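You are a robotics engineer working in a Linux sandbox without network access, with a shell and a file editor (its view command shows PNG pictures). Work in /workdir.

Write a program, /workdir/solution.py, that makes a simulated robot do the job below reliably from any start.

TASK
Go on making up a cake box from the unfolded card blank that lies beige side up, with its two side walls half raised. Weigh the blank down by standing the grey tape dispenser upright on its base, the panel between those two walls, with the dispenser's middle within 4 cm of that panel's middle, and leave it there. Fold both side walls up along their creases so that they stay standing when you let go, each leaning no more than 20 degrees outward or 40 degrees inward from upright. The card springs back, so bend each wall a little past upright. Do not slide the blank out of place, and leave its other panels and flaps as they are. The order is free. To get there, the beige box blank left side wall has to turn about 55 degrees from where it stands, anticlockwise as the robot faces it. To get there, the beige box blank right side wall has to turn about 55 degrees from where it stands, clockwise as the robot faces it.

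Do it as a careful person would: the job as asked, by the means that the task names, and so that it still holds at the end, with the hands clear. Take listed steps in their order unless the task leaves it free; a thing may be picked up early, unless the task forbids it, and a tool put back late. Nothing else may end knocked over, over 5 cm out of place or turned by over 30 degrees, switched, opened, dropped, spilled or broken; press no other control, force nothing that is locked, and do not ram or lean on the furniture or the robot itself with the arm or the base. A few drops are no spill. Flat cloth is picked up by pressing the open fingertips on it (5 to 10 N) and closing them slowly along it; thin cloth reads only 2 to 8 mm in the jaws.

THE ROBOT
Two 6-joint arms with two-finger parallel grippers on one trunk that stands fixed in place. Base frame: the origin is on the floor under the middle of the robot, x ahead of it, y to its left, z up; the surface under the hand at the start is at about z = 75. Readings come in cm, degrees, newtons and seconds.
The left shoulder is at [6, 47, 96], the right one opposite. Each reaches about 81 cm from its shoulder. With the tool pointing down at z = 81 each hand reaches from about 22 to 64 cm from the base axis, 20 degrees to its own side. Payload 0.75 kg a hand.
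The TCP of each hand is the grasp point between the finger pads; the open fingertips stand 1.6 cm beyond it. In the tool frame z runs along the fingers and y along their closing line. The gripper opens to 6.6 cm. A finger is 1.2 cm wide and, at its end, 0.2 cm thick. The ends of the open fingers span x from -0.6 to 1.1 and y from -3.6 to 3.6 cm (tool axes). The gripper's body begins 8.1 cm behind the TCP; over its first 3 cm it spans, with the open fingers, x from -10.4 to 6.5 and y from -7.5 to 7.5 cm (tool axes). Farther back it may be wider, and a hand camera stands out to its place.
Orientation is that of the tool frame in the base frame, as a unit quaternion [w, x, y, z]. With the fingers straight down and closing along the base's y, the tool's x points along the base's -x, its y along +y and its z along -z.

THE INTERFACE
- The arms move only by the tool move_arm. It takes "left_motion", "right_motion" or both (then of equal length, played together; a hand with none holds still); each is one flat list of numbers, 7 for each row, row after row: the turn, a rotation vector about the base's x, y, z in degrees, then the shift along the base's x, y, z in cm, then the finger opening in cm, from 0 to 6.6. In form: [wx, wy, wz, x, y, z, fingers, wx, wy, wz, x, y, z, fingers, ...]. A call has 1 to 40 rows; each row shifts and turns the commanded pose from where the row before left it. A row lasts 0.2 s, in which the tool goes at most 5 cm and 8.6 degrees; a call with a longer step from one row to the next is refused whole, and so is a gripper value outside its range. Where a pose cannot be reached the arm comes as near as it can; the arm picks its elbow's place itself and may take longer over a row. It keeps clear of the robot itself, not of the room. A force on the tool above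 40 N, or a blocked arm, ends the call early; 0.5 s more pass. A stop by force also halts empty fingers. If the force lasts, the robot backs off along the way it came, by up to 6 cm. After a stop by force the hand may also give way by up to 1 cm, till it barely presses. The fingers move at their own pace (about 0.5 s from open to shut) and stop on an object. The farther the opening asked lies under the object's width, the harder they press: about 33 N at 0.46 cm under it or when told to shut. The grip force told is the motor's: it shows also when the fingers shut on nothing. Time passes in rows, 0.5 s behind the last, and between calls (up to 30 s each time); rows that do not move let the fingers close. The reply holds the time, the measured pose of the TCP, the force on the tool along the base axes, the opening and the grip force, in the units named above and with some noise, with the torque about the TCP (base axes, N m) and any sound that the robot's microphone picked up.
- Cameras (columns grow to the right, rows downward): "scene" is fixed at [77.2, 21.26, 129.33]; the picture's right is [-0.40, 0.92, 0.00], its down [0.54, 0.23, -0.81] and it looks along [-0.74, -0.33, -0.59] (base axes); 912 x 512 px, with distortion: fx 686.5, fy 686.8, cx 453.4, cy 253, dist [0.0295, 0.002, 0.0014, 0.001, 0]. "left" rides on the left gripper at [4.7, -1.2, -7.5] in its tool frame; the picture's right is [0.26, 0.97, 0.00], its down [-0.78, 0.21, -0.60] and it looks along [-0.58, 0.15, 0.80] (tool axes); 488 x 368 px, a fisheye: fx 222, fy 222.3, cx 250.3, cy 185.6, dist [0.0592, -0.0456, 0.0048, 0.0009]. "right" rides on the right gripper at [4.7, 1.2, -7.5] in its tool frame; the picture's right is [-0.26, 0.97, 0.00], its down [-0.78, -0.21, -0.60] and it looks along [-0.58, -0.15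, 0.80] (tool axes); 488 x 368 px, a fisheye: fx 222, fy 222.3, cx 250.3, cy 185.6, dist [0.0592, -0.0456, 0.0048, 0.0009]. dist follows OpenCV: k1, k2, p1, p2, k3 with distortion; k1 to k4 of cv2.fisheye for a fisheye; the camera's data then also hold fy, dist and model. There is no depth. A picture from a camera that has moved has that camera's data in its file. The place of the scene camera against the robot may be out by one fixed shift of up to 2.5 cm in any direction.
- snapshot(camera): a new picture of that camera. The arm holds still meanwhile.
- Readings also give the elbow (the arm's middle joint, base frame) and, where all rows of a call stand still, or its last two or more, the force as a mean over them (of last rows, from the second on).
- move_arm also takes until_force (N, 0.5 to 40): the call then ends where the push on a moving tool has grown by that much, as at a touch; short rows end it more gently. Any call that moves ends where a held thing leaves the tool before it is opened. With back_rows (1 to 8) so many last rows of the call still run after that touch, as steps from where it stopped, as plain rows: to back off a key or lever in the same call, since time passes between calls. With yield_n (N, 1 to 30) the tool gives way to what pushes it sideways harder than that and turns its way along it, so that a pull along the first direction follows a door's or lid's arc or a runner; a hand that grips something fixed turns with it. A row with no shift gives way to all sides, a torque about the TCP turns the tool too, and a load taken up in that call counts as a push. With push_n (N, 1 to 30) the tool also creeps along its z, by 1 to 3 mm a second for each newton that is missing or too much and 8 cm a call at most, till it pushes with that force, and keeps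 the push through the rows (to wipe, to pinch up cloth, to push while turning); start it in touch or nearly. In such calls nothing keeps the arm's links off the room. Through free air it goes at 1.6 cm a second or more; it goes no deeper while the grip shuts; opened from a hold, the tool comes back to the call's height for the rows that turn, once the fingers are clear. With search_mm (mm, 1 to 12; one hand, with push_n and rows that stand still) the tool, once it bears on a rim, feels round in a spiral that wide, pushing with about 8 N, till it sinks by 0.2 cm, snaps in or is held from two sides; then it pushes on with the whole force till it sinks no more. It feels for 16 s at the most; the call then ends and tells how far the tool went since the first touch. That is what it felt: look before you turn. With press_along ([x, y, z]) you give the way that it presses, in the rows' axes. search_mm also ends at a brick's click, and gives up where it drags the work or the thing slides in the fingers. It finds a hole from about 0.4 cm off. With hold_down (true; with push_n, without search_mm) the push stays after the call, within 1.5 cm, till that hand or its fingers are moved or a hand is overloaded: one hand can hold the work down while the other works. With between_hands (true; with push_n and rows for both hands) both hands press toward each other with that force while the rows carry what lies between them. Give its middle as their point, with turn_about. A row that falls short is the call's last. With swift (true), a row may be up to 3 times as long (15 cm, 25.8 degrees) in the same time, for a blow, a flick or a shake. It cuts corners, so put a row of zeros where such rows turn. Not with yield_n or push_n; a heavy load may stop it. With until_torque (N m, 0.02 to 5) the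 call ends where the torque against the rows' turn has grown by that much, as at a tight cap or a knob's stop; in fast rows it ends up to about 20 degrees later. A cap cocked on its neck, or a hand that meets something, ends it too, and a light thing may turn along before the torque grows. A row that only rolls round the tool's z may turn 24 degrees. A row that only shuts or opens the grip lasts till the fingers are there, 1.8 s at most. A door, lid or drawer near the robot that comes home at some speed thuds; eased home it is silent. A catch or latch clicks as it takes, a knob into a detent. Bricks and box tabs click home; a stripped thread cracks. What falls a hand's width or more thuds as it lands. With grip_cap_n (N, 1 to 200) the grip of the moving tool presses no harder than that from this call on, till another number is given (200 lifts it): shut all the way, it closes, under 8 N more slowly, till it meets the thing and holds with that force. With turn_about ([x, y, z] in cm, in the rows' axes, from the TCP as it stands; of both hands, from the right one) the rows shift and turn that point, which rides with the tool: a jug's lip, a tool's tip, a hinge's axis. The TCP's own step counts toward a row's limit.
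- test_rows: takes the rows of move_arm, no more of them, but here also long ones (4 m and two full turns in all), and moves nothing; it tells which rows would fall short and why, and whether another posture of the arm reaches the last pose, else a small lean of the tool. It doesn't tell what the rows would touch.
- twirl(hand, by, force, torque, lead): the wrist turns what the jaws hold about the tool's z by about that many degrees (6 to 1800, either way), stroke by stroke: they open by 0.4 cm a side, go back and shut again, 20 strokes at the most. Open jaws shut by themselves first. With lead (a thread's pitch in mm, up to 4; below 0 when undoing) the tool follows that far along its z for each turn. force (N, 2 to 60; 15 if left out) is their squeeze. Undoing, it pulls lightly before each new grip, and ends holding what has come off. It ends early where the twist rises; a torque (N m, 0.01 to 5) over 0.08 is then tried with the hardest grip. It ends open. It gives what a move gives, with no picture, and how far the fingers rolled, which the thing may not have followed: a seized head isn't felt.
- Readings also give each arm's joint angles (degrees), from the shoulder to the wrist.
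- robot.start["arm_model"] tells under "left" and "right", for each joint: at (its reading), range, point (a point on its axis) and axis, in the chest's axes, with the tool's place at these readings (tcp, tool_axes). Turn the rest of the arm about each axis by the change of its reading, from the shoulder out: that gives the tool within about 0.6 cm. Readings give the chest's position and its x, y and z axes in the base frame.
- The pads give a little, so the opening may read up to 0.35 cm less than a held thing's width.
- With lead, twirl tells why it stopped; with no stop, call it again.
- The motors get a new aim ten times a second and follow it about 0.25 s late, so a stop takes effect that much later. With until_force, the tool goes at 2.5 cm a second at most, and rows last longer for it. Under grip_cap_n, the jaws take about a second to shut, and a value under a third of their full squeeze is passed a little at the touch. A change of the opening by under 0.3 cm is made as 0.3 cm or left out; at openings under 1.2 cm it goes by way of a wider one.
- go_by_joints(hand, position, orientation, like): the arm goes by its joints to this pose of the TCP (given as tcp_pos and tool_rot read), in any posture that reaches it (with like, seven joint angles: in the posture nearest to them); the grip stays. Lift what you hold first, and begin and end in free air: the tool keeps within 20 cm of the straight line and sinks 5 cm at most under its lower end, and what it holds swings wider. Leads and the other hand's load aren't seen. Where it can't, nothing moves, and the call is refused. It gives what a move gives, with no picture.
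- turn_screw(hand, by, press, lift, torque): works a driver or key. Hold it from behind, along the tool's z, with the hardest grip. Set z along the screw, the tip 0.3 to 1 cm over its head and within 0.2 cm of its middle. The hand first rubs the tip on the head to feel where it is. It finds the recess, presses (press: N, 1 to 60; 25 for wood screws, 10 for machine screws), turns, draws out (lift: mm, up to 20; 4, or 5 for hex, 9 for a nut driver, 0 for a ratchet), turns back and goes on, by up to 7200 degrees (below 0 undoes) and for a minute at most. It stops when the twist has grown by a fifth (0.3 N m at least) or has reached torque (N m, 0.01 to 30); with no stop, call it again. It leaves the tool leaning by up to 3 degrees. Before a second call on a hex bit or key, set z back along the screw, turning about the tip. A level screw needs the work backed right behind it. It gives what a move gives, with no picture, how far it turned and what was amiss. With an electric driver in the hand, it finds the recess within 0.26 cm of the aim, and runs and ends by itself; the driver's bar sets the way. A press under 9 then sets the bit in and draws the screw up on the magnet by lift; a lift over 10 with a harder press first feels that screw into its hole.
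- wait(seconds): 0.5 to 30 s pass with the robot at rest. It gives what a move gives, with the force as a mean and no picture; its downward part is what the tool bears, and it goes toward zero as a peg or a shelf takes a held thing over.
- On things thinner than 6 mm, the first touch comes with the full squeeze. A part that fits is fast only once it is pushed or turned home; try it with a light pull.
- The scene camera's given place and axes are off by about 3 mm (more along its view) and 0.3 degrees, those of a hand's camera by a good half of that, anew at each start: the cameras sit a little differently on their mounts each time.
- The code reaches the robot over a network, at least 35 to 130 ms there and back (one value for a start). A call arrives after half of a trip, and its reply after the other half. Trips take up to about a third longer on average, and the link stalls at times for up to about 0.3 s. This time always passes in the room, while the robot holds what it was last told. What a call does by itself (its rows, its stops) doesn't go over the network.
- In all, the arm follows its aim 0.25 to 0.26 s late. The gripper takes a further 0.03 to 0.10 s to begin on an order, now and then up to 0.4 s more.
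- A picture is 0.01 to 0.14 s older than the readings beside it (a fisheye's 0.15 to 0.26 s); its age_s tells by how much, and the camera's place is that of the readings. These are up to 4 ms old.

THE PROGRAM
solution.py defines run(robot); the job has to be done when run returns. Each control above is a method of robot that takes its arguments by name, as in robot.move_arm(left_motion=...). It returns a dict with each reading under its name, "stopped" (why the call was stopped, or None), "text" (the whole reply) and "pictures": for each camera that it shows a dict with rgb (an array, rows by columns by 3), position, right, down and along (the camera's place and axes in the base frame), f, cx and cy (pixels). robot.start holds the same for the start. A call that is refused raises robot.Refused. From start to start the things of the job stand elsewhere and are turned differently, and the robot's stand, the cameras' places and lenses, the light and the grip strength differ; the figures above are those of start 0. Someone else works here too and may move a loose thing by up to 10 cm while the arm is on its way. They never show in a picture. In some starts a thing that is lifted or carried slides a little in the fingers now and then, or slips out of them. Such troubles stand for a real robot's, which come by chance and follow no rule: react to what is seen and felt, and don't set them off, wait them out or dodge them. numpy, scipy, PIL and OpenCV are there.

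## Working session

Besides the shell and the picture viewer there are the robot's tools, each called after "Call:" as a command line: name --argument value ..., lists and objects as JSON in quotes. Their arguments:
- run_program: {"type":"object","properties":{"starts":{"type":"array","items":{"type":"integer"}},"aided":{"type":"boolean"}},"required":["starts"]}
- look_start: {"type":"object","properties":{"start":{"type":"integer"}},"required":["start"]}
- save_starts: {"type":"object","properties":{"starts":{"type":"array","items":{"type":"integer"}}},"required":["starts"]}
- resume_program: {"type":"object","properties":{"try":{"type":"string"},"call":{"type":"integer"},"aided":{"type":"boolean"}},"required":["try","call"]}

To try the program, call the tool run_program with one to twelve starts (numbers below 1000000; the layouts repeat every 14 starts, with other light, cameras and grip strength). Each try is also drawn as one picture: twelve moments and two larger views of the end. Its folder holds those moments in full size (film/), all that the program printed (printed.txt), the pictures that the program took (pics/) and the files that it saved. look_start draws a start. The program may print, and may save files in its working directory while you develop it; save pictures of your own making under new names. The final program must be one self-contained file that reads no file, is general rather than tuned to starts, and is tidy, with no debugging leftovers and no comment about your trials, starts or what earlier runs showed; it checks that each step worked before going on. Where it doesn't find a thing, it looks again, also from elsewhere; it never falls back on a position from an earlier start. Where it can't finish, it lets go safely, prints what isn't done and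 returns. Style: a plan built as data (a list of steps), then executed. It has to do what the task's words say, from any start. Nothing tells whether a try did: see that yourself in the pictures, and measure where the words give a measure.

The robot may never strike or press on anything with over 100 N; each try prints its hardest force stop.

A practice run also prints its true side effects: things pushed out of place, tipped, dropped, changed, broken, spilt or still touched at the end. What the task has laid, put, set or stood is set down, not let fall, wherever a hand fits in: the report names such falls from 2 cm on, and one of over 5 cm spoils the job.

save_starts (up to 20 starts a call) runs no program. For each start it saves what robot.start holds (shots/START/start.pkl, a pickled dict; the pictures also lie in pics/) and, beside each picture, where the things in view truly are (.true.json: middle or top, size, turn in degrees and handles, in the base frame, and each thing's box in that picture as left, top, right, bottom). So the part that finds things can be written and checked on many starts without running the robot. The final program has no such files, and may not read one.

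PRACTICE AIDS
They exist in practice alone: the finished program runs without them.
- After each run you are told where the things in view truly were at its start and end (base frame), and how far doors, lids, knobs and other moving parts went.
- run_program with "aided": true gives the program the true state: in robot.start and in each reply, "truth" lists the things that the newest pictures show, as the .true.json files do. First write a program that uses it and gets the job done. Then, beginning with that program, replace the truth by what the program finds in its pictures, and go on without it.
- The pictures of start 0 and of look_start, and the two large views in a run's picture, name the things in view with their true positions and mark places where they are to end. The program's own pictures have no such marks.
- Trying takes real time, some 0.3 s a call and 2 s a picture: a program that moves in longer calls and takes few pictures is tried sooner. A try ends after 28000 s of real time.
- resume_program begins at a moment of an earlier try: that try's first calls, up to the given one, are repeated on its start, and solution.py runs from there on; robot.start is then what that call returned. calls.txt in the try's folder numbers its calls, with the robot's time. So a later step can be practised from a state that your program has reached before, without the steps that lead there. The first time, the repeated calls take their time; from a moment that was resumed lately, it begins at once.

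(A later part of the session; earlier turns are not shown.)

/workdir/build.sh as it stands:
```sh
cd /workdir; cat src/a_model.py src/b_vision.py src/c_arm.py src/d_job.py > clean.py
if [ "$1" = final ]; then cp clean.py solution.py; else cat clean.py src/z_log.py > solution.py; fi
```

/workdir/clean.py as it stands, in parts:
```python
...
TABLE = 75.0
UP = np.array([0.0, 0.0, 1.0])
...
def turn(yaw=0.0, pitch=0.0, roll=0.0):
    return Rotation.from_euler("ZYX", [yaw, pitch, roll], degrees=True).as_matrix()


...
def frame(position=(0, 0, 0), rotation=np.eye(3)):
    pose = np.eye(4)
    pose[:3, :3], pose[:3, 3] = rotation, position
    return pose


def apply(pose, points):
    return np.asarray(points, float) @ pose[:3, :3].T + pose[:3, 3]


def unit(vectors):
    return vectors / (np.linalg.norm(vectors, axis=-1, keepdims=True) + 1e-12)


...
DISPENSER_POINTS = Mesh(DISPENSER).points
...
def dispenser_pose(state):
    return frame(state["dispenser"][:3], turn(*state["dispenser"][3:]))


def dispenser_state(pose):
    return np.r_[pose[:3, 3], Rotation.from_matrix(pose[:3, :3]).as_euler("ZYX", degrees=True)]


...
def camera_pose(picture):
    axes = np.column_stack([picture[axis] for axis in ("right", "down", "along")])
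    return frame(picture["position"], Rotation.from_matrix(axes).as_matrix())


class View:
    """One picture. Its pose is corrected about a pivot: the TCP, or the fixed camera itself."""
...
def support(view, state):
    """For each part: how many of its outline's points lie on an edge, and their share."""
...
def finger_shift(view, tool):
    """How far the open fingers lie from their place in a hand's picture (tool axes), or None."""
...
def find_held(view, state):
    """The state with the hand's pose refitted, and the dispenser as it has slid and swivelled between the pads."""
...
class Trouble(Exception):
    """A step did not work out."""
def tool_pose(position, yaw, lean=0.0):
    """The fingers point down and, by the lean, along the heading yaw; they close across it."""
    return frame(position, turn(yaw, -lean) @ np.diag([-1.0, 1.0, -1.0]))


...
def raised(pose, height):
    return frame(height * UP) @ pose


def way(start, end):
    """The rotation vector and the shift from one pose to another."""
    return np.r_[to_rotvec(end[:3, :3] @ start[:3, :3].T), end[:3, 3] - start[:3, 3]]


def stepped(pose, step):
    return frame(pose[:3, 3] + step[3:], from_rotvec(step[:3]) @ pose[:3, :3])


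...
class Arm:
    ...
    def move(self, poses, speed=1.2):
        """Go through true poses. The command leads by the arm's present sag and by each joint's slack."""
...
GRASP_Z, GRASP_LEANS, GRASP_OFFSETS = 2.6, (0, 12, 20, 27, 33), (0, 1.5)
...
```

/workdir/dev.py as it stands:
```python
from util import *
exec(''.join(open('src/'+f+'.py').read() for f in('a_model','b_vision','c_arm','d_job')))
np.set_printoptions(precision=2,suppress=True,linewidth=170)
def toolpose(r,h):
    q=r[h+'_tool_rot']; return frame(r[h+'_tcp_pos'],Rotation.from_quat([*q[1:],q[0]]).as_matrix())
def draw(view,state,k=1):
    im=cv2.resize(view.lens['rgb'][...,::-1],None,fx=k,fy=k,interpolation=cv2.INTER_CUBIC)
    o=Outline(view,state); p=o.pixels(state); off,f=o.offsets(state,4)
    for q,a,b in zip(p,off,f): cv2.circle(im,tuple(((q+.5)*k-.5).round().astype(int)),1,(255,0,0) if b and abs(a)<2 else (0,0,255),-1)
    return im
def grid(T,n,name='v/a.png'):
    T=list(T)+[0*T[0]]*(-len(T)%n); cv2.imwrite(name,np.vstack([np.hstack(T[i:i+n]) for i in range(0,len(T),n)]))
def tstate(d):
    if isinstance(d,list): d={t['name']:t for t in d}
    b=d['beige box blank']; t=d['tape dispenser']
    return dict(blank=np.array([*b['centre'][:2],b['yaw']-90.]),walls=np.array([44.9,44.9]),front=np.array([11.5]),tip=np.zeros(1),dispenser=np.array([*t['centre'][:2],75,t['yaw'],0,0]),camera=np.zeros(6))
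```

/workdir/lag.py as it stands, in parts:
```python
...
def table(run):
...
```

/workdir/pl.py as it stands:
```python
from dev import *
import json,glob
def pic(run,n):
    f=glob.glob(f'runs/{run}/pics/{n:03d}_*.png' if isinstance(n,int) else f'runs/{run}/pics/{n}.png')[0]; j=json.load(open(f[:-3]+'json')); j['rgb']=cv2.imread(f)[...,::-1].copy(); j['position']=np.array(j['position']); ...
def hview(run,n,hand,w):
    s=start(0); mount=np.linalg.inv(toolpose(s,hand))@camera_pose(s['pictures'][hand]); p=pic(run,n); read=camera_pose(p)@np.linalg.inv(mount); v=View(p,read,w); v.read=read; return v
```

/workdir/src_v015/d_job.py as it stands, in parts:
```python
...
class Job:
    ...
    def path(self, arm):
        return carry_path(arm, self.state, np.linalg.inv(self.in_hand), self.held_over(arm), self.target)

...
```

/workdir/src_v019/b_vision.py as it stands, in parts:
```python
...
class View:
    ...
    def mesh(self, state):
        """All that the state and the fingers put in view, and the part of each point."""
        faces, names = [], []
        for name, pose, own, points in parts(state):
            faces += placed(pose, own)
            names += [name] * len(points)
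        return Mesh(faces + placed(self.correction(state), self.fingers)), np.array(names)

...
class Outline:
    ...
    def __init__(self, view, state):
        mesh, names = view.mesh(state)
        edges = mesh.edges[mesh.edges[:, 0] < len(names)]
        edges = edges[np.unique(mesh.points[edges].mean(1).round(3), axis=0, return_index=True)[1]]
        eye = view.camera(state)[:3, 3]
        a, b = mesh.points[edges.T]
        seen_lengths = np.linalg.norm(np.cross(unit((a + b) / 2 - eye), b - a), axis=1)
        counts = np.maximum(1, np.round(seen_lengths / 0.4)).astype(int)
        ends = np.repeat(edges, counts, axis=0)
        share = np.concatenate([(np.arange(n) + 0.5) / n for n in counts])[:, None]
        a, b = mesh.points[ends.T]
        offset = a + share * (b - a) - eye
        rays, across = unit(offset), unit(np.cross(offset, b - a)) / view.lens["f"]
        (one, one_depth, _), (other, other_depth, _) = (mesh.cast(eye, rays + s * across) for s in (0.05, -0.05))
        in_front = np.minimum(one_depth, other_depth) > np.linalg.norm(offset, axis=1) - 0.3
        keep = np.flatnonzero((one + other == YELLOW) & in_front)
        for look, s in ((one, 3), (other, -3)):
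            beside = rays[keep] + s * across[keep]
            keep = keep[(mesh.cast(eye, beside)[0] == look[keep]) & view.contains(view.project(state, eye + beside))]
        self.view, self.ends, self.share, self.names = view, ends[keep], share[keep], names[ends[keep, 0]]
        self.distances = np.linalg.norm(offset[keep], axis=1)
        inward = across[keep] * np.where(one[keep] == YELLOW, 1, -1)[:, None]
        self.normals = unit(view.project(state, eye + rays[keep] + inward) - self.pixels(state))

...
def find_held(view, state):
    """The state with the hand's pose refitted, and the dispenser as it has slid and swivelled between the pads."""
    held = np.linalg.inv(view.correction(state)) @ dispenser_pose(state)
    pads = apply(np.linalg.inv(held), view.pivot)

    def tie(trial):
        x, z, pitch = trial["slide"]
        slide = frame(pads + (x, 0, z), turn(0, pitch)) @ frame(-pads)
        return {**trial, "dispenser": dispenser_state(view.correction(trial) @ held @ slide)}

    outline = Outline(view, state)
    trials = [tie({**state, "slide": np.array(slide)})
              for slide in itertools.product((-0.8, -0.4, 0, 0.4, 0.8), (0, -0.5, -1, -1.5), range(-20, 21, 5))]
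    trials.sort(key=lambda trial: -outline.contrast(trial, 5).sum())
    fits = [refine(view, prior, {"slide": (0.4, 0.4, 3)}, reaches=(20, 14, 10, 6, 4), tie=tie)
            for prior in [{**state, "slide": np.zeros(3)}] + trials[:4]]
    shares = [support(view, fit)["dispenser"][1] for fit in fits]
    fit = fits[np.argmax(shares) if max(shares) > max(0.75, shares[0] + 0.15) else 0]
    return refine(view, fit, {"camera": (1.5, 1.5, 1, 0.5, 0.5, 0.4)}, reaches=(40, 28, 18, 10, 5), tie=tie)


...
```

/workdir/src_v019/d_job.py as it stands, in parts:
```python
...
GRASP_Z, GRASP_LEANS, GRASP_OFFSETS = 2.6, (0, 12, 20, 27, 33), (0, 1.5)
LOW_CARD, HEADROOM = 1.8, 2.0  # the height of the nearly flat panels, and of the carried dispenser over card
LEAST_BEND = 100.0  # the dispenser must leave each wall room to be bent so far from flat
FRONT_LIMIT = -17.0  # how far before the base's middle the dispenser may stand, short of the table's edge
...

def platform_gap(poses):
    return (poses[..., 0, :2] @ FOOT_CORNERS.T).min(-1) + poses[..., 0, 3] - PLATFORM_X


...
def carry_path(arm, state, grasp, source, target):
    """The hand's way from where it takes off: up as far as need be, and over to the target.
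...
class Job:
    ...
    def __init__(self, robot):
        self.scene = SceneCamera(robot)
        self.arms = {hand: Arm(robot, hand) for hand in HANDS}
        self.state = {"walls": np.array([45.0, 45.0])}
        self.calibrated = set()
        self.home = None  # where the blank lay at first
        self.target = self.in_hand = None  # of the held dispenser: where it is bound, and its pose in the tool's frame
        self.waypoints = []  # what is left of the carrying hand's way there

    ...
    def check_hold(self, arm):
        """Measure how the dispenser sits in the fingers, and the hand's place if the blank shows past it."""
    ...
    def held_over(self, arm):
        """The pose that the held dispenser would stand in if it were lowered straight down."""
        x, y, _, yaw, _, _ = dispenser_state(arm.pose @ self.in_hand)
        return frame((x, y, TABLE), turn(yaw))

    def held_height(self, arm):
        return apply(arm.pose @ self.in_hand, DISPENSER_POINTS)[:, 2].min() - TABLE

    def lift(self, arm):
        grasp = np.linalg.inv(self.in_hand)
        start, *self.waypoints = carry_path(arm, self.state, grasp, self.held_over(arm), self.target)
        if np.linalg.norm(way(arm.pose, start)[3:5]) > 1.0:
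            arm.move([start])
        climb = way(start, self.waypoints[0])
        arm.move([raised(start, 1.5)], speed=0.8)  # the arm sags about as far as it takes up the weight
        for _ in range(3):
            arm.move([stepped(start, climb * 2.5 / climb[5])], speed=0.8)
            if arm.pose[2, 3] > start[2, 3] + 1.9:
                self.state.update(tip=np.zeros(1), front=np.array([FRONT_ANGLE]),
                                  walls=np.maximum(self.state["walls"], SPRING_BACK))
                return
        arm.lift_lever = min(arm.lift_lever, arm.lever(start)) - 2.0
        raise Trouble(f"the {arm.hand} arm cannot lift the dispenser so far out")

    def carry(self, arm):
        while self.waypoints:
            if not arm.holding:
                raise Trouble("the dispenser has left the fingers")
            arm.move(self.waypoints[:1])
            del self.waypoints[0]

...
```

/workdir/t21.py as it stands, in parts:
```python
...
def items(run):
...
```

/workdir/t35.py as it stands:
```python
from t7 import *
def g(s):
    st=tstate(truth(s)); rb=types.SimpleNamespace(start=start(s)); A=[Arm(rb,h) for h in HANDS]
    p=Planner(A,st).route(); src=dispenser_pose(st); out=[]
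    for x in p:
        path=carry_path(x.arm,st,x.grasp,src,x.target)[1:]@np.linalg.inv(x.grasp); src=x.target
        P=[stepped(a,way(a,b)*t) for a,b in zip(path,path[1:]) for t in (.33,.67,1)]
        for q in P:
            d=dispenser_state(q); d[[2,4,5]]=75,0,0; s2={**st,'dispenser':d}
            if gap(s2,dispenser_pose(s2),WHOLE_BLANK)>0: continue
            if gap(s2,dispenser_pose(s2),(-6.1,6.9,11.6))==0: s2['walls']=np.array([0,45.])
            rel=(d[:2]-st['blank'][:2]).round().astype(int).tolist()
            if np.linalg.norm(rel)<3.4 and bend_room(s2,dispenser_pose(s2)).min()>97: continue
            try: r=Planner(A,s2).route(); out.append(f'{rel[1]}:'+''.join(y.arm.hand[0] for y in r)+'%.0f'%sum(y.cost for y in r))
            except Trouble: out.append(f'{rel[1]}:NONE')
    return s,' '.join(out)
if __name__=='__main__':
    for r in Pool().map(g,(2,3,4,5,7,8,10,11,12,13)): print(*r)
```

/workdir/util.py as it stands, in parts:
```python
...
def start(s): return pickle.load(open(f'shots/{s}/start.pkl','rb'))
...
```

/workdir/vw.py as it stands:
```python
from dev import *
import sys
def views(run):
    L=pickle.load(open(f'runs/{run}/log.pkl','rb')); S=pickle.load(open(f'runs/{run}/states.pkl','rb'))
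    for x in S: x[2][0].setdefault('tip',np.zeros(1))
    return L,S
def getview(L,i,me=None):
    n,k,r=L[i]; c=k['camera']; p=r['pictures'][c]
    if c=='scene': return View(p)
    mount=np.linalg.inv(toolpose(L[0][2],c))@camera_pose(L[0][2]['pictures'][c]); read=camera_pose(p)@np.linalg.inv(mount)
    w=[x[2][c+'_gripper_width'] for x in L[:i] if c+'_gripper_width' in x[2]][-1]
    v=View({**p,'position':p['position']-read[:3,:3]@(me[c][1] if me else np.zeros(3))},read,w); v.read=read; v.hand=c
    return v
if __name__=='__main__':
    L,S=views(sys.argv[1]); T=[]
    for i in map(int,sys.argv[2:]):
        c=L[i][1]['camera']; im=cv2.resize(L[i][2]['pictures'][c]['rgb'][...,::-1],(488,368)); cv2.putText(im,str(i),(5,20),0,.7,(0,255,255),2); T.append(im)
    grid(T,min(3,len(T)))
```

View /workdir/runs/020_start62/film.png

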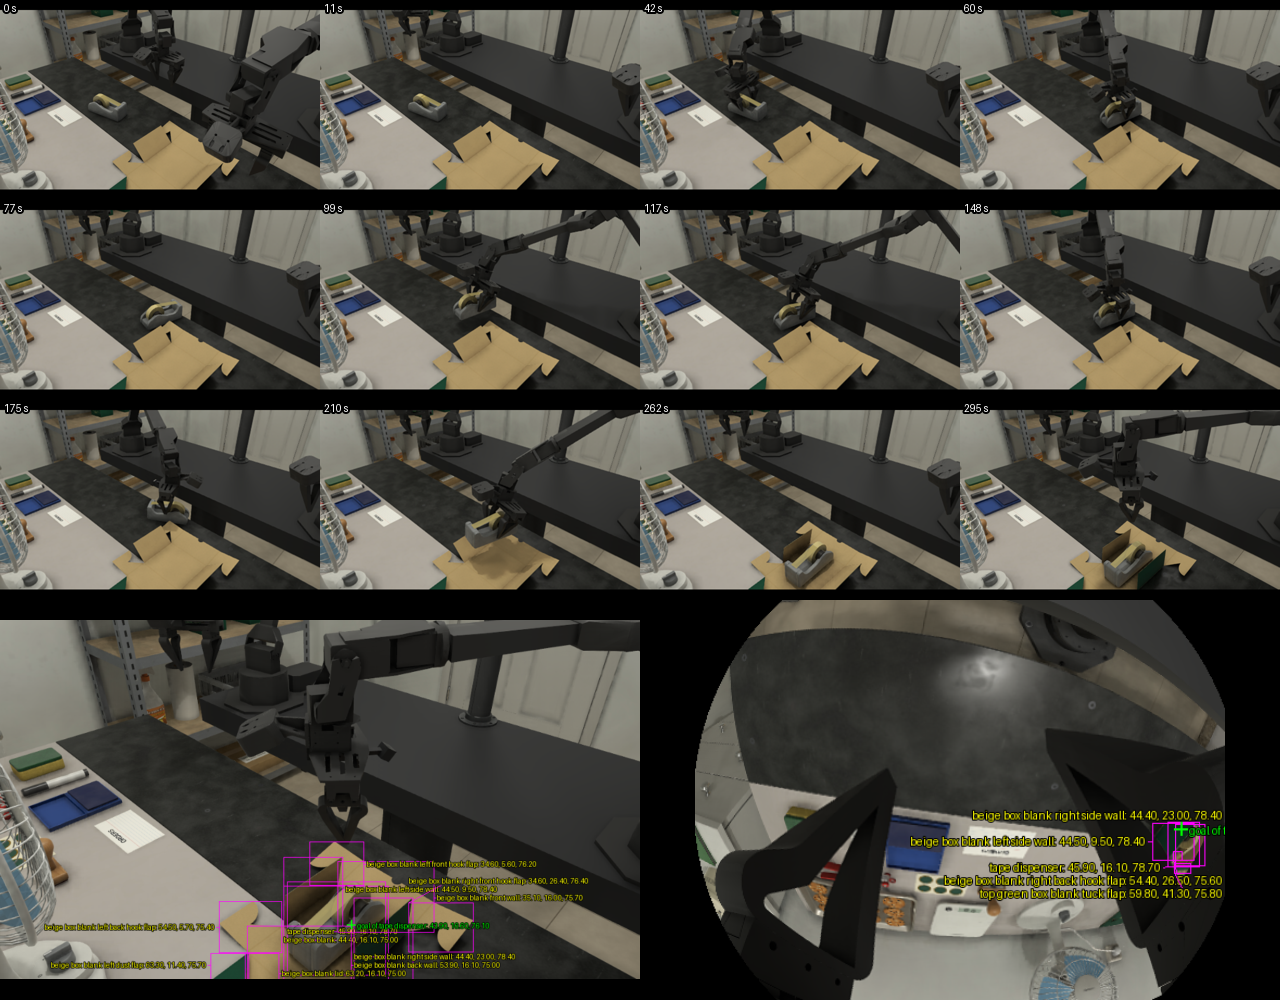

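```bash
cd /workdir && cat >> pl.py <<'E'
def hview2(run,n,hand,w,me):
    s=start(0); mount=np.linalg.inv(toolpose(s,hand))@camera_pose(s['pictures'][hand]); p=pic(run,n); read=camera_pose(p)@np.linalg.inv(mount); p['position']=p['position']-read[:3,:3]@me; v=View(p,read,w); v.read=read; return v
E
cat > t38.py <<'E'
from pl import *
T=[]
v=hview('020_start61',11,'right',6.6); me=finger_shift(v,v.read); print(me)
for off in (0,1.5):
  for run,n,bl in (('022_start61',35,(45.4,3.2,0)),('023_start61',36,(45.4,3.2,0)),('020_start61',37,(52.9,13.6,-27))):
    v=hview2(run,n,'right',5.78,me)
    ih=np.linalg.inv(frame(GRASP_Z*UP)@tool_pose((-off,0,0),0,33))
    st=dict(blank=np.array(bl,float),walls=np.array([45.,45]),front=np.array([11.5]),tip=np.zeros(1),dispenser=dispenser_state(v.read@ih),camera=np.zeros(6))
    f=find_held(v,st); print(off,n,f['slide'],f['camera'],f['dispenser'],[(a,round(float(b),2)) for k,(a,b) in support(v,f).items()], 'low',apply(dispenser_pose(f),DISPENSER_POINTS)[:,2].min().round(1)); T.append(draw(v,f))
grid(T,3)
E
python3 t38.py; cat t34.py
```

```text
[ 0.1  -0.1  -0.07]
0 35 [-0.48 -0.23 -3.94] [ 0.07  1.04  0.12 -0.35 -0.07  0.15] [ 43.79 -12.39  81.41  72.15  -7.37   4.23] [(16, 0.94), (0, 0.0), (0, 0.0), (22, 0.65)] low 80.3
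0 36 [-0.19 -0.95  1.25] [-0.41  0.52  0.34 -0.5   0.14 -0.25] [44.91 -6.87 80.86 50.24 -3.23  5.77] [(45, 0.98), (0, 0.0), (6, 1.0), (13, 0.35)] low 80.2
0 37 [-0.71 -0.79 -3.59] [-0.16 -1.35 -1.82  0.89 -0.83  0.21] [47.86  2.17 81.    2.04 -8.47 11.35] [(0, 0.0), (0, 0.0), (13, 0.52), (22, 0.55)] low 79.3
1.5 35 [-0.08  0.05  0.14] [-2.44 -0.02  1.33 -1.34 -1.7  -0.6 ] [ 43.35 -12.52  80.97  73.75  -1.2    2.46] [(10, 0.71), (0, 0.0), (0, 0.0), (7, 0.27)] low 80.7
1.5 36 [-0.   -0.74  3.54] [-0.41  0.52  0.34 -0.5   0.14 -0.25] [45.93 -5.68 81.1  50.47 -0.96  5.76] [(45, 0.98), (0, 0.0), (6, 1.0), (5, 0.17)] low 80.7
1.5 37 [-0.07 -0.5   1.44] [-0.18 -0.15  0.53 -0.25  0.13 -0.02] [48.51  3.23 81.14  5.38 -2.32 11.31] [(0, 0.0), (0, 0.0), (6, 0.26), (9, 0.29)] low 80.3
import os; os.environ['OMP_NUM_THREADS']='1'; os.environ['OPENBLAS_NUM_THREADS']='1'
from vw import *
from multiprocessing import Pool
import glob
def variant(view,state,mode):
    held = np.linalg.inv(view.correction(state)) @ dispenser_pose(state)
    pads = apply(np.linalg.inv(held), view.pivot)
    def tie(trial):
        x, z, pitch = trial["slide"]
        slide = frame(pads + (x, 0, z), turn(0, pitch)) @ frame(-pads)
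        return {**trial, "dispenser": dispenser_state(view.correction(trial) @ held @ slide)}
    fit=find_held(view,state)
    if mode==0: return fit
    prior=tie({**fit,'camera':state['camera']})
    if mode==1: return best_fit(view,[fit,refine(view,prior,{"camera": (2, 2, 2, 0.5, 0.5, 0.5)},reaches=(40,28,18,10,5),tie=tie)])
    if mode==2: return refine(view,prior,{"camera": (2, 2, 2, 0.5, 0.5, 0.5)},reaches=(40,28,18,10,5),tie=tie)
    if mode==3: return refine(view,prior,{"camera": (1.5, 1.5, 1, 0.5, 0.5, 0.4)},reaches=(40,28,18,10,5),tie=tie)
def one(run):
    L,S=views(run); out=[]
    H=[(m,n,p) for m,(n,k,p) in enumerate(S) if k=='check_hold']
    for pair in zip(H[::2],H[1::2]):
        j=[m for m,(n,k,p) in enumerate(S) if n>pair[1][1] and k=='look'][0]
        # reference: where the dispenser was afterwards seen, against where it was thought to be
        seen=S[j+1][2][0]['dispenser']-S[j][2][0]['dispenser']
        t=[p for n,k,p in S if n>pair[1][1] and k=='touch_down'][0]; ref=t[0]['dispenser']+seen
        row=[]
        for mode in range(1):
            e=ih=None
            for m,i,(st,arms,ih0,se) in pair:
                st={a:b for a,b in st.items() if a in('blank','walls','front','dispenser','tip')}; st.setdefault('front',np.array([11.5]))
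                v=getview(L,i,arms)
                if e is None: e,ih=arms[v.hand][0],ih0
                fit=variant(v,{**st,'camera':e,'dispenser':dispenser_state(stepped(v.read,e)@ih)},mode)
                e=fit['camera']; ih=np.linalg.inv(stepped(v.read,e))@dispenser_pose(fit)
            d=fit['dispenser']-ref; row+=[d[0],d[1],wrap(d[3])]
        out.append((run,pair[0][1],np.array(row)))
    return out
if __name__=='__main__':
    runs=[r.split('/')[1] for r in sorted(glob.glob('runs/01[2-9]*/states.pkl'))]; R=sum(Pool().map(one,runs),[])
    for r in R: print(*r[:2],r[2].round(1))
    A=np.array([r[2] for r in R]); print(A.mean(0),np.sqrt((A**2).mean(0)),sep='\n')
```

View /workdir/v/a.png

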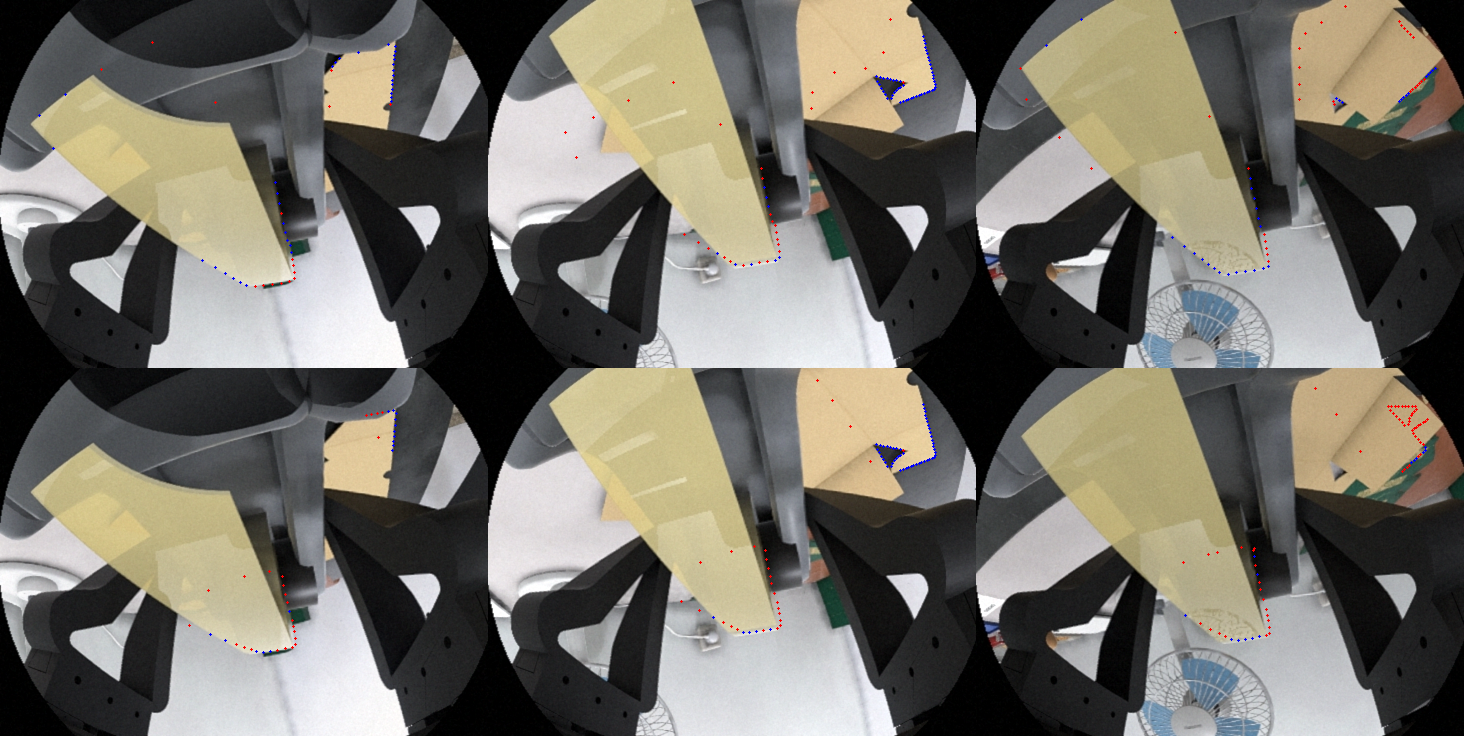

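```bash
cd /workdir && cat > t40.py <<'E'
import os; os.environ['OMP_NUM_THREADS']='1'; os.environ['OPENBLAS_NUM_THREADS']='1'
from vw import *
from multiprocessing import Pool
import glob,time
def one(run):
    L,S=views(run); out=[]
    for i,k,(st,arms,ih,se) in S:
        if k!='check_hold' or L[i][0]!='snapshot': continue
        st={a:b for a,b in st.items() if a in('blank','walls','front','dispenser','tip')}; st.setdefault('front',np.array([11.5]))
        v=getview(L,i,arms); e=arms[v.hand][0]; t0=time.process_time()
        f=find_held(v,{**st,'camera':e,'dispenser':dispenser_state(stepped(v.read,e)@ih)}); s=support(v,f); dt=time.process_time()-t0
        t=[t for t in L[i][2].get('truth',[]) if t['name']=='tape dispenser']; P=dispenser_pose(f)
        d=np.r_[apply(P,(0,0,3.6))-t[0]['centre'],apply(P,DISPENSER_POINTS)[:,2].min()-t[0]['foot_top_z'][0]] if t else np.full(4,np.nan)
        out.append((run,i,f['slide'],s['dispenser'][1],s['blank'][0],s['blank'][1],d,dt))
    return out
if __name__=='__main__':
    runs=[r.split('/')[1] for r in sorted(glob.glob('runs/0[1-9]*/states.pkl')) if int(r[5:8])>=12]; R=sum(Pool().map(one,runs),[])
    sh=np.array([r[3] for r in R]); D=np.array([r[6] for r in R])
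    print(len(R),'share mean %.2f p10 %.2f min %.2f'%(sh.mean(),np.percentile(sh,10),sh.min()),'err',np.nanmean(D,0),np.sqrt(np.nanmean(D**2,0)),'t %.1f'%np.mean([r[7] for r in R]))
    for r in R:
        if r[3]<.6 or abs(r[2][2])>5 or (r[4]>20 and r[5]<.7): print(r[0],r[1],r[2].round(1),'%.2f'%r[3],r[4],'%.2f'%r[5],r[6].round(1))
E
python3 t40.py; python3 t31.py | tail -3
python3 - <<'E'
p='src/b_vision.py'; s=open(p).read()
def sub(a,b):
    global s
    assert s.count(a)==1,(a,s.count(a)); s=s.replace(a,b)
sub('''        counts = np.maximum(1, np.round(seen_lengths / 0.4)).astype(int)
''','''        seen_angles = np.linalg.norm(unit(b - eye) - unit(a - eye), axis=1)
        counts = np.maximum(1, np.round(np.maximum(seen_lengths / 0.4, seen_angles / 0.06))).astype(int)
''')
sub('''        a, b = mesh.points[ends.T]
        offset''','''        a, b = mesh.points[ends.T]
        to_a, to_b = np.linalg.norm([a - eye, b - eye], axis=2, keepdims=True)
        share = share * to_a / (share * to_a + (1 - share) * to_b)  # evenly spaced as the camera sees them
        offset''')
open(p,'w').write(s)
E
sed -i 's/for off in (0,1.5)/for off in (0,)/' t38.py; python3 t38.py; python3 t40.py; python3 t31.py | tail -3
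```

```text
60 share mean 0.56 p10 0.35 min 0.16 err [-0.19  0.07  0.13  0.06] [0.97 0.57 0.48 0.62] t 0.7
012_start11 27 [ 0.1  0.  -0.2] 0.16 6 1.00 [-0.1  0.1 -0.1  0. ]
012_start11 29 [0.2 0.3 4.7] 0.44 5 1.00 [-0.   0.  -0.1 -0.3]
012_start3 35 [ 0.2 -0.1  1.3] 0.28 0 0.00 [-0.3 -0.  -0.1 -0.2]
012_start3 37 [-0.  -0.  -0.3] 0.42 4 1.00 [ 0.4 -0.3 -0.9 -0.2]
013_start14 31 [0.  0.  0.7] 0.37 0 0.00 [nan nan nan nan]
013_start14 33 [0.  0.  0.3] 0.35 0 0.00 [nan nan nan nan]
013_start19 27 [0.1 0.1 4.6] 0.54 1 0.50 [nan nan nan nan]
013_start19 29 [-0.   0.1  0.6] 0.54 2 1.00 [nan nan nan nan]
014_start44 26 [-0.3  0.1 -0.4] 0.56 5 1.00 [nan nan nan nan]
014_start44 28 [-0.   0.  -1.5] 0.55 11 1.00 [nan nan nan nan]
014_start45 27 [-0.2  0.1 -1.2] 0.53 0 0.00 [nan nan nan nan]
014_start45 29 [-0.  -0.  -0.7] 0.53 0 0.00 [nan nan nan nan]
014_start53 44 [-0.   0.3  1.5] 0.57 0 0.00 [nan nan nan nan]
014_start53 46 [-0.   0.2  0.1] 0.57 9 1.00 [nan nan nan nan]
015_start46 27 [-0.   0.5  4.7] 0.48 0 0.00 [nan nan nan nan]
015_start46 29 [-0.  -0.   0.5] 0.45 1 1.00 [nan nan nan nan]
015_start48 61 [-0.   0.3  2.3] 0.49 4 1.00 [nan nan nan nan]
015_start48 63 [-0.   0.1  0.3] 0.50 9 1.00 [nan nan nan nan]
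015_start49 27 [ 0.  -0.2  0.8] 0.56 0 0.00 [nan nan nan nan]
015_start49 29 [-0.  -0.  -0.1] 0.56 0 0.00 [nan nan nan nan]
015_start55 27 [0.1 0.3 2.1] 0.49 0 0.00 [nan nan nan nan]
015_start55 29 [ 0.  -0.2  1.8] 0.45 0 0.00 [nan nan nan nan]
016_start50 44 [-0.2  0.3  2.3] 0.38 0 0.00 [ 0.4  0.1 -0.  -0.2]
016_start50 45 [ 0.  0. -0.] 0.36 0 0.00 [ 0.4  0.1 -0.  -0.2]
016_start55 63 [0.1 0.5 8.1] 0.41 0 0.00 [ 0.9 -1.5  0.9  0.3]
016_start55 65 [-0.   0.   1.2] 0.41 3 1.00 [ 0.3 -1.   1.4  2.5]
017_start50 44 [-0.2  0.3  2.4] 0.35 0 0.00 [ 0.5 -0.  -0.  -0.3]
017_start50 45 [ 0.  -0.  -0.1] 0.34 0 0.00 [ 0.5  0.  -0.  -0.3]
017_start55 45 [-0.   0.5  4.3] 0.47 0 0.00 [-1.5  0.7  0.3 -0.1]
017_start55 46 [ 0.  -0.   0.2] 0.45 0 0.00 [-1.5  0.7  0.2 -0.1]
018_start50 46 [-0.2  0.3  1.6] 0.51 0 0.00 [ 0.3  0.   0.  -0.1]
018_start50 48 [-0.  0.  0.] 0.49 0 0.00 [ 0.2 -0.1  0.   0.2]
018_start55 53 [0.  0.3 5.2] 0.33 0 0.00 [-2.2  0.8  0.4  0.1]
018_start55 54 [-0.1  0.1  1.5] 0.43 0 0.00 [-2.3  0.8  0.5 -0. ]
019_start50 44 [-0.2  0.4  0.2] 0.33 0 0.00 [ 0.4  0.3 -0.   0. ]
019_start50 46 [-0.  0.  0.] 0.35 0 0.00 [ 0.3  0.4  0.  -0.1]
[ 0.1  -0.1  -0.07]
0 35 [-0.47 -0.23 -4.01] [ 0.05  1.04  0.1  -0.36 -0.06  0.16] [ 43.79 -12.38  81.42  72.12  -7.41   4.23] [(16, 0.94), (0, 0.0), (0, 0.0), (32, 0.56)] low 80.3
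0 36 [-1.05 -1.34 -7.64] [-0.38  1.34  0.32 -0.43  0.43 -0.5 ] [ 44.63  -6.88  80.22  49.18 -11.56   6.55] [(56, 1.0), (0, 0.0), (6, 1.0), (35, 0.76)] low 78.4
0 37 [-0.59 -0.86 -5.08] [ 0.05 -0.98 -1.93  0.92 -0.84  0.22] [48.06  2.19 80.97  1.6  -9.56 11.63] [(0, 0.0), (0, 0.0), (15, 0.56), (41, 0.75)] low 79.2
60 share mean 0.58 p10 0.39 min 0.28 err [-0.26  0.05  0.12  0.09] [0.99 0.56 0.47 0.63] t 0.8
012_start11 27 [0.5 0.1 3.3] 0.28 6 1.00 [-0.5  0.   0.   0.5]
012_start11 29 [0.2 0.3 5.3] 0.55 5 1.00 [-0.1 -0.1 -0.1 -0.3]
012_start3 35 [ 0.2 -0.1  0.8] 0.32 0 0.00 [-0.8  0.  -0.1 -0.2]
012_start3 37 [ 0.  -0.1 -0.5] 0.45 3 1.00 [ 0.4 -0.3 -0.9 -0.2]
013_start14 31 [-0.   0.1  1.4] 0.48 0 0.00 [nan nan nan nan]
013_start14 33 [-0.1  0.2  2.4] 0.42 0 0.00 [nan nan nan nan]
013_start16 28 [-0.   0.1  0.7] 0.60 17 0.94 [nan nan nan nan]
013_start19 27 [0.1 0.1 4.8] 0.54 1 0.50 [nan nan nan nan]
013_start19 29 [-0.1  0.3  2.3] 0.53 2 1.00 [nan nan nan nan]
014_start44 28 [-0.   0.  -0.7] 0.58 11 1.00 [nan nan nan nan]
014_start45 27 [-0.2  0.1 -1.4] 0.55 0 0.00 [nan nan nan nan]
014_start45 29 [-0.  -0.1 -1. ] 0.51 0 0.00 [nan nan nan nan]
014_start53 44 [-0.   0.3  1.7] 0.59 0 0.00 [nan nan nan nan]
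014_start53 46 [-0.   0.1 -0.1] 0.57 10 1.00 [nan nan nan nan]
015_start46 27 [-0.1  0.5  4.6] 0.45 0 0.00 [nan nan nan nan]
015_start46 29 [-0. -0.  1.] 0.49 1 1.00 [nan nan nan nan]
015_start48 61 [-0.   0.3  2.3] 0.52 4 1.00 [nan nan nan nan]
015_start48 63 [-0.   0.1 -0.2] 0.57 10 1.00 [nan nan nan nan]
015_start49 27 [ 0.  -0.2  0.7] 0.58 0 0.00 [nan nan nan nan]
015_start55 27 [0.1 0.2 2.9] 0.48 1 1.00 [nan nan nan nan]
015_start55 29 [ 0.1 -0.2  1.8] 0.49 0 0.00 [nan nan nan nan]
016_start50 44 [-0.2  0.3  1.3] 0.33 0 0.00 [ 0.4  0.1 -0.1 -0.1]
016_start50 45 [ 0.  -0.  -0.8] 0.41 0 0.00 [ 0.4  0.1 -0.1 -0.1]
016_start55 63 [0.1 0.5 8.2] 0.42 0 0.00 [ 0.9 -1.5  0.9  0.2]
016_start55 65 [-0.   0.1  1. ] 0.40 3 1.00 [ 0.3 -1.   1.4  2.6]
017_start50 44 [-0.2  0.3  1.7] 0.39 1 1.00 [ 0.4 -0.1 -0.1 -0.2]
017_start50 45 [ 0.  -0.  -0.7] 0.40 1 1.00 [ 0.4 -0.  -0.1 -0.2]
017_start55 45 [-0.   0.4  4.4] 0.43 0 0.00 [-1.5  0.7  0.2 -0.1]
017_start55 46 [ 0.  -0.1  0.1] 0.43 0 0.00 [-1.5  0.7  0.2 -0.2]
018_start50 46 [-0.2  0.3  0.6] 0.50 0 0.00 [0.2 0.  0.  0. ]
018_start50 48 [ 0. -0. -1.] 0.52 0 0.00 [ 0.2 -0.1  0.   0.1]
018_start55 53 [0.  0.3 5.2] 0.37 0 0.00 [-2.2  0.7  0.4  0.1]
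018_start55 54 [-0.   0.1  0.9] 0.41 0 0.00 [-2.3  0.8  0.4 -0. ]
019_start50 44 [-0.2  0.4  0.6] 0.37 0 0.00 [ 0.4  0.3 -0.  -0.1]
019_start50 46 [-0.  -0.   0.2] 0.37 0 0.00 [ 0.3  0.4 -0.  -0.1]Traceback (most recent call last):
  File "/workdir/t31.py", line 19, in <module>
    pickle.dump(R,open(sys.argv[1],'wb'))
                       ~~~~~~~~^^^
IndexError: list index out of range
Traceback (most recent call last):
  File "/workdir/t31.py", line 19, in <module>
    pickle.dump(R,open(sys.argv[1],'wb'))
                       ~~~~~~~~^^^
IndexError: list index out of range
```

```bash
cd /workdir && cp src/b_vision.py /tmp/bv_dense.py && python3 - <<'E'
p='src/b_vision.py'; s=open(p).read()
def sub(a,b):
    global s
    assert s.count(a)==1,(a,s.count(a)); s=s.replace(a,b)
sub('''        x, z, pitch = trial["slide"]
        slide = frame(pads + (x, 0, z), turn(0, pitch)) @ frame(-pads)
''','''        slide = frame(pads + trial["slide"][:3], turn(*trial["slide"][3:])) @ frame(-pads)
''')
sub('''"slide": np.array(slide)})
              for slide in itertools''','''"slide": np.array([x, 0, z, 0, pitch, 0])})
              for x, z, pitch in itertools''')
sub('{"slide": (0.4, 0.4, 3)}','{"slide": (0.4, 0.08, 0.4, 0.7, 3, 0.7)}')
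sub('"slide": np.zeros(3)','"slide": np.zeros(6)')
open(p,'w').write(s)
E
sed -i 's/if r\[3\]<.6 or abs(r\[2\]\[2\])>5/if r[3]<.55 or abs(r[2][4])>5/' t40.py; python3 t38.py; python3 t40.py
```

```text
[ 0.1  -0.1  -0.07]
0 35 [ 0.02 -0.04 -0.16 -0.81 -3.18  0.06] [ 0.57  0.74  0.3  -0.28  0.01  0.14] [ 44.06 -11.87  81.5   71.58  -7.12   4.21] [(3, 0.75), (0, 0.0), (0, 0.0), (24, 0.49)] low 80.4
0 36 [-0.62 -0.08 -1.3  -0.79 -6.42 -0.4 ] [-0.38  1.34  0.32 -0.43  0.43 -0.5 ] [ 44.95  -6.67  80.26  48.53 -10.26   6.17] [(56, 1.0), (0, 0.0), (6, 1.0), (43, 0.9)] low 78.6
0 37 [-0.6  -0.08 -0.85 -0.85 -4.95 -0.16] [ 0.05 -0.98 -1.93  0.92 -0.84  0.22] [48.05  2.11 80.96  0.79 -9.26 11.54] [(0, 0.0), (0, 0.0), (15, 0.56), (44, 0.79)] low 79.2
60 share mean 0.66 p10 0.50 min 0.44 err [-0.23  0.09  0.13  0.2 ] [0.9  0.56 0.4  0.51] t 0.8
012_start11 27 [ 0.1  0.2  0.   1.   2.9 -1.2] 0.52 7 1.00 [-0.1 -0.  -0.1  0.3]
012_start11 29 [ 0.2  0.   0.3 -0.1  4.7 -1. ] 0.50 5 1.00 [-0.  -0.  -0.1 -0.3]
012_start3 35 [ 0.   0.1 -0.2  0.5  0.3 -0.2] 0.45 0 0.00 [-0.7 -0.  -0.2 -0.2]
012_start3 37 [ 0.  -0.   0.   0.1  0.2  0. ] 0.45 3 1.00 [ 0.4 -0.3 -0.8 -0.1]
013_start14 31 [-0.   0.   0.   0.1  0.9  0.2] 0.50 0 0.00 [nan nan nan nan]
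013_start14 33 [-0.1  0.   0.1  0.1  0.8 -0.3] 0.44 0 0.00 [nan nan nan nan]
015_start55 29 [ 0.   0.  -0.2 -0.   1.  -0.2] 0.52 0 0.00 [nan nan nan nan]
016_start55 63 [-0.   0.1  0.4  0.4  3.6 -0.3] 0.52 0 0.00 [ 0.8 -1.4  0.7  0.6]
016_start55 65 [-0.1  0.1 -0.1  0.2 -1.5  0. ] 0.52 3 1.00 [ 0.4 -1.   1.1  2. ]
017_start55 46 [-0.   0.   0.  -0.  -1.5 -0.1] 0.44 0 0.00 [-1.4  0.7  0.2  0.1]
018_start55 53 [-0.   0.   0.2  0.4  2.4 -0.1] 0.44 0 0.00 [-2.1  0.7  0.3  0.3]
018_start55 54 [-0.1  0.   0.   0.2 -1.9  0.1] 0.51 0 0.00 [-2.1  0.8  0.3  0.2]
019_start50 46 [-0.   0.1  0.1  0.1 -0.4 -0.7] 0.54 0 0.00 [ 0.3  0.4  0.1 -0. ]
```

```bash
cd /workdir && sed 's/; s=support(v,f); dt=/\n        P0=dispenser_pose(f)\n        for _ in range(7): f=find_held(v,f)\n        f["slide"]=dispenser_state(np.linalg.inv(P0)@dispenser_pose(f)); s=support(v,f); dt=/; s/if r\[3\]<.55 or abs(r\[2\]\[4\])>5/if abs(r[2][3:]).max()>4.5 or abs(r[2][:3]).max()>1/' t40.py > t41.py && python3 t41.py
```

```text
60 share mean 0.67 p10 0.50 min 0.44 err [-0.26  0.09  0.11  0.19] [0.84 0.54 0.4  0.47] t 6.2
```

```bash
cd /workdir && python3 - <<'E'
p='src/d_job.py'; s=open(p).read()
def sub(a,b):
    global s
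    assert s.count(a)==1,(a,s.count(a)); s=s.replace(a,b)
sub('''LOW_CARD, HEADROOM = 1.8, 2.0  # the height of the nearly flat panels, and of the carried dispenser over card
''','''LOW_CARD = 1.5  # the height of the nearly flat panels
HEADROOM = 4.0  # how high the dispenser is carried over card, as it may sag and slide in the fingers
''')
sub('''def platform_gap(''','''def underside(pose):
    """How high a dispenser's lowest corner is over the table."""
    return apply(pose, DISPENSER_POINTS)[:, 2].min() - TABLE


def platform_gap(''')
sub("return apply(arm.pose @ self.in_hand, DISPENSER_POINTS)[:, 2].min() - TABLE","return underside(arm.pose @ self.in_hand)")
sub('''        self.waypoints = []  # what is left of the carrying hand's way there''','''        self.waypoints = []  # what is left of the way there: poses of the hand, each with the dispenser's height''')
sub('''        start, *self.waypoints = carry_path(arm, self.state, grasp, self.held_over(arm), self.target)
''','''        start, *path = carry_path(arm, self.state, grasp, self.held_over(arm), self.target)
        self.waypoints = [(pose, underside(pose @ self.in_hand)) for pose in path]
''')
sub("way(start, self.waypoints[0])","way(start, path[0])")
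sub('''        while self.waypoints:
            if not arm.holding:
                raise Trouble("the dispenser has left the fingers")
            arm.move(self.waypoints[:1])
''','''        """Go on along the way, higher by as much as the dispenser is seen to have sunk in the fingers."""
        while self.waypoints:
            self.check_hold(arm)
            pose, height = self.waypoints[0]
            arm.move([raised(pose, np.clip(height - underside(pose @ self.in_hand), 0, HEADROOM))])
''')
open(p,'w').write(s)
E
cat > t42.py <<'E'
from dev import *
import glob
R=[]
for f in sorted(glob.glob('runs/0*/log.pkl')):
    if int(f[5:8])<12: continue
    L=pickle.load(open(f,'rb')); prev={}
    for i,(n,k,r) in enumerate(L):
        if n!='move_arm': continue
        h='left' if 'left_motion' in k else 'right'; F=np.array(r[h+'_contact_force']); m=np.reshape(k[h+'_motion'],(-1,7))
        R.append((np.linalg.norm(F),f.split('/')[1],i,h[0],F,r[h+'_gripper_width'],np.array(r[h+'_tcp_pos']).round(),m[:,3:6].sum(0).round(1),np.array(r[h+'_joint angles']).round()))
R.sort(key=lambda r:-r[0])
for r in R[:16]: print('%.0f'%r[0],*r[1:])
E
python3 t42.py; python3 t7.py | cut -c1-200 | awk '{print $1,$(NF-1)}' | tr '\n' ' '; python3 t26.py | cut -c1-150 | grep -E "none|two"; python3 t35.py | tail -12 | cut -c1-160
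```

```text
35 016_start55 74 r [-15.6 -24.9  19.9] 5.77 [43.  9. 78.] [ 0.   0.  -0.3] [ 60.  61.   0.  48. -18.  42.  68.]
35 018_start55 55 r [-18.8 -30.    0.5] 5.77 [43.  9. 80.] [ 0.4  0.2 -1.2] [ 58.  58.   0.  51. -12.  42.  56.]
35 012_start11 26 r [-16.4 -30.9  -4.7] 5.79 [40. 11. 84.] [0.4 5.8 0.5] [ 63.  58.   0.  42. -13.  53.  55.]
34 017_start55 48 r [-16.9 -29.5   1.3] 5.77 [43.  9. 79.] [ 0.   0.  -0.3] [ 60.  59.   0.  52. -19.  41.  65.]
34 012_start11 28 r [ 14.3  28.1 -12. ] 5.79 [40. 11. 81.] [ 0.6  0.2 -0.2] [ 64.  58.   0.  49. -21.  44.  61.]
34 017_start55 47 r [-16.3 -29.3  -1.1] 5.77 [42.  9. 79.] [-0.2  0.1 -2.1] [ 60.  58.   0.  53. -19.  41.  65.]
33 017_start55 49 r [-16.  -28.8   3. ] 5.77 [43.  9. 79.] [ 0.   0.  -0.3] [ 60.  59.   0.  52. -19.  41.  65.]
33 012_start11 30 r [-14.9 -29.2  -1.3] 5.79 [40. 11. 79.] [-0.2 -0.4 -4.6] [ 64.  62.   0.  44. -20.  48.  60.]
32 016_start55 62 r [-15.6 -28.2  -3.2] 5.77 [42.  8. 85.] [1.1 3.9 1.8] [ 62.  54.   0.  50. -26.  52.  71.]
32 018_start55 56 r [-18.  -26.3   2.9] 5.77 [43.  9. 80.] [ 0.   0.  -0.3] [ 58.  59.   0.  50. -12.  42.  56.]
32 012_start11 31 r [-13.1 -28.7  -0.8] 5.79 [40. 11. 79.] [ 0.   0.  -0.3] [ 64.  63.   0.  43. -20.  48.  60.]
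31 014_start53 43 r [-15.3 -27.   -4.3] 5.78 [41. 10. 84.] [1.3 6.5 0.6] [ 61.  55.   0.  48. -11.  48.  55.]
30 015_start55 30 r [-15.8 -25.9  -1. ] 5.77 [42.  8. 79.] [ 0.1 -0.  -1.9] [ 59.  55.   0.  60. -18.  35.  63.]
30 016_start55 64 r [-14.3 -26.   -1.7] 5.77 [42.  9. 80.] [-0.4  1.1 -4.3] [ 61.  60.   0.  44. -17.  52.  67.]
30 014_start45 26 r [-11.5 -27.2  -2.9] 5.78 [39. 11. 85.] [0.1 5.  0.3] [ 66.  51.   0.  57. -26.  42.  68.]
29 012_start3 34 r [-10.3 -27.5  -2.8] 5.78 [37. 11. 84.] [1.1 4.4 0.3] [ 67.  52.   0.  55. -27.  45.  68.]
0 h9 1 h9 2 h9 3 h9 4 h9 5 h9 6 h9 7 h9 8 h9 9 h9 10 h9 11 h9 12 h9 13 h9 140 two 42 none 0
150 two 59 none 0
2 -18:r551 -16:r551 -14:r551 -12:r565 -9:r597 -7:r629 -5:lr1054 -3:l282
3 -20:r713 -19:r713 -17:r713 -15:r713 -14:r716 -12:r734 -10:r856 -9:r878 -7:r800 -5:r828 -4:l234 -2:l218
4 -21:r574 -19:r574 -18:r574 -16:r574 -14:r579 -13:r589 -11:r603 -10:r618 -8:r635 -6:r654 -5:r676 -3:r711 -2:NONE
5 -17:r449 -14:r449 -12:r458 -10:r487 -7:r514 -5:r551 -3:NONE
7 -21:r390 -19:r390 -17:r390 -15:r390 -13:r390 -11:r370 -9:r375 -7:r406 -5:r437 -2:r493
8 -20:r711 -18:r711 -15:r599 -13:r599 -11:r561 -9:r594 -7:r626 -5:r670 -3:NONE
10 -21:r312 -19:r312 -17:r312 -14:r312 -12:r320 -10:r339 -8:r374 -6:rr1472 -4:rr1491
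11 -18:r1004 -15:r1033 -13:r1104 -10:r1212 -8:l353 -6:l282 -3:l246
12 -19:r565 -17:r565 -15:r515 -13:r515 -11:r496 -9:r527 -7:r558 -5:r600 -2:lr1342
13 -19:r682 -17:r704 -15:r743 -12:r875 -10:r951 -7:lr1260 -5:lr1244 -3:lr1175
```

```bash
cd /workdir && sh build.sh && python3 fake.py 5 slip stop | tail -3
```

```text
  push left 45.0 113
Done: the dispenser stands on the base and both side walls are up.
5 96 calls [   1.42   -0.41    0.   -168.19    0.      0.  ] [96. 96.] [] 45
```

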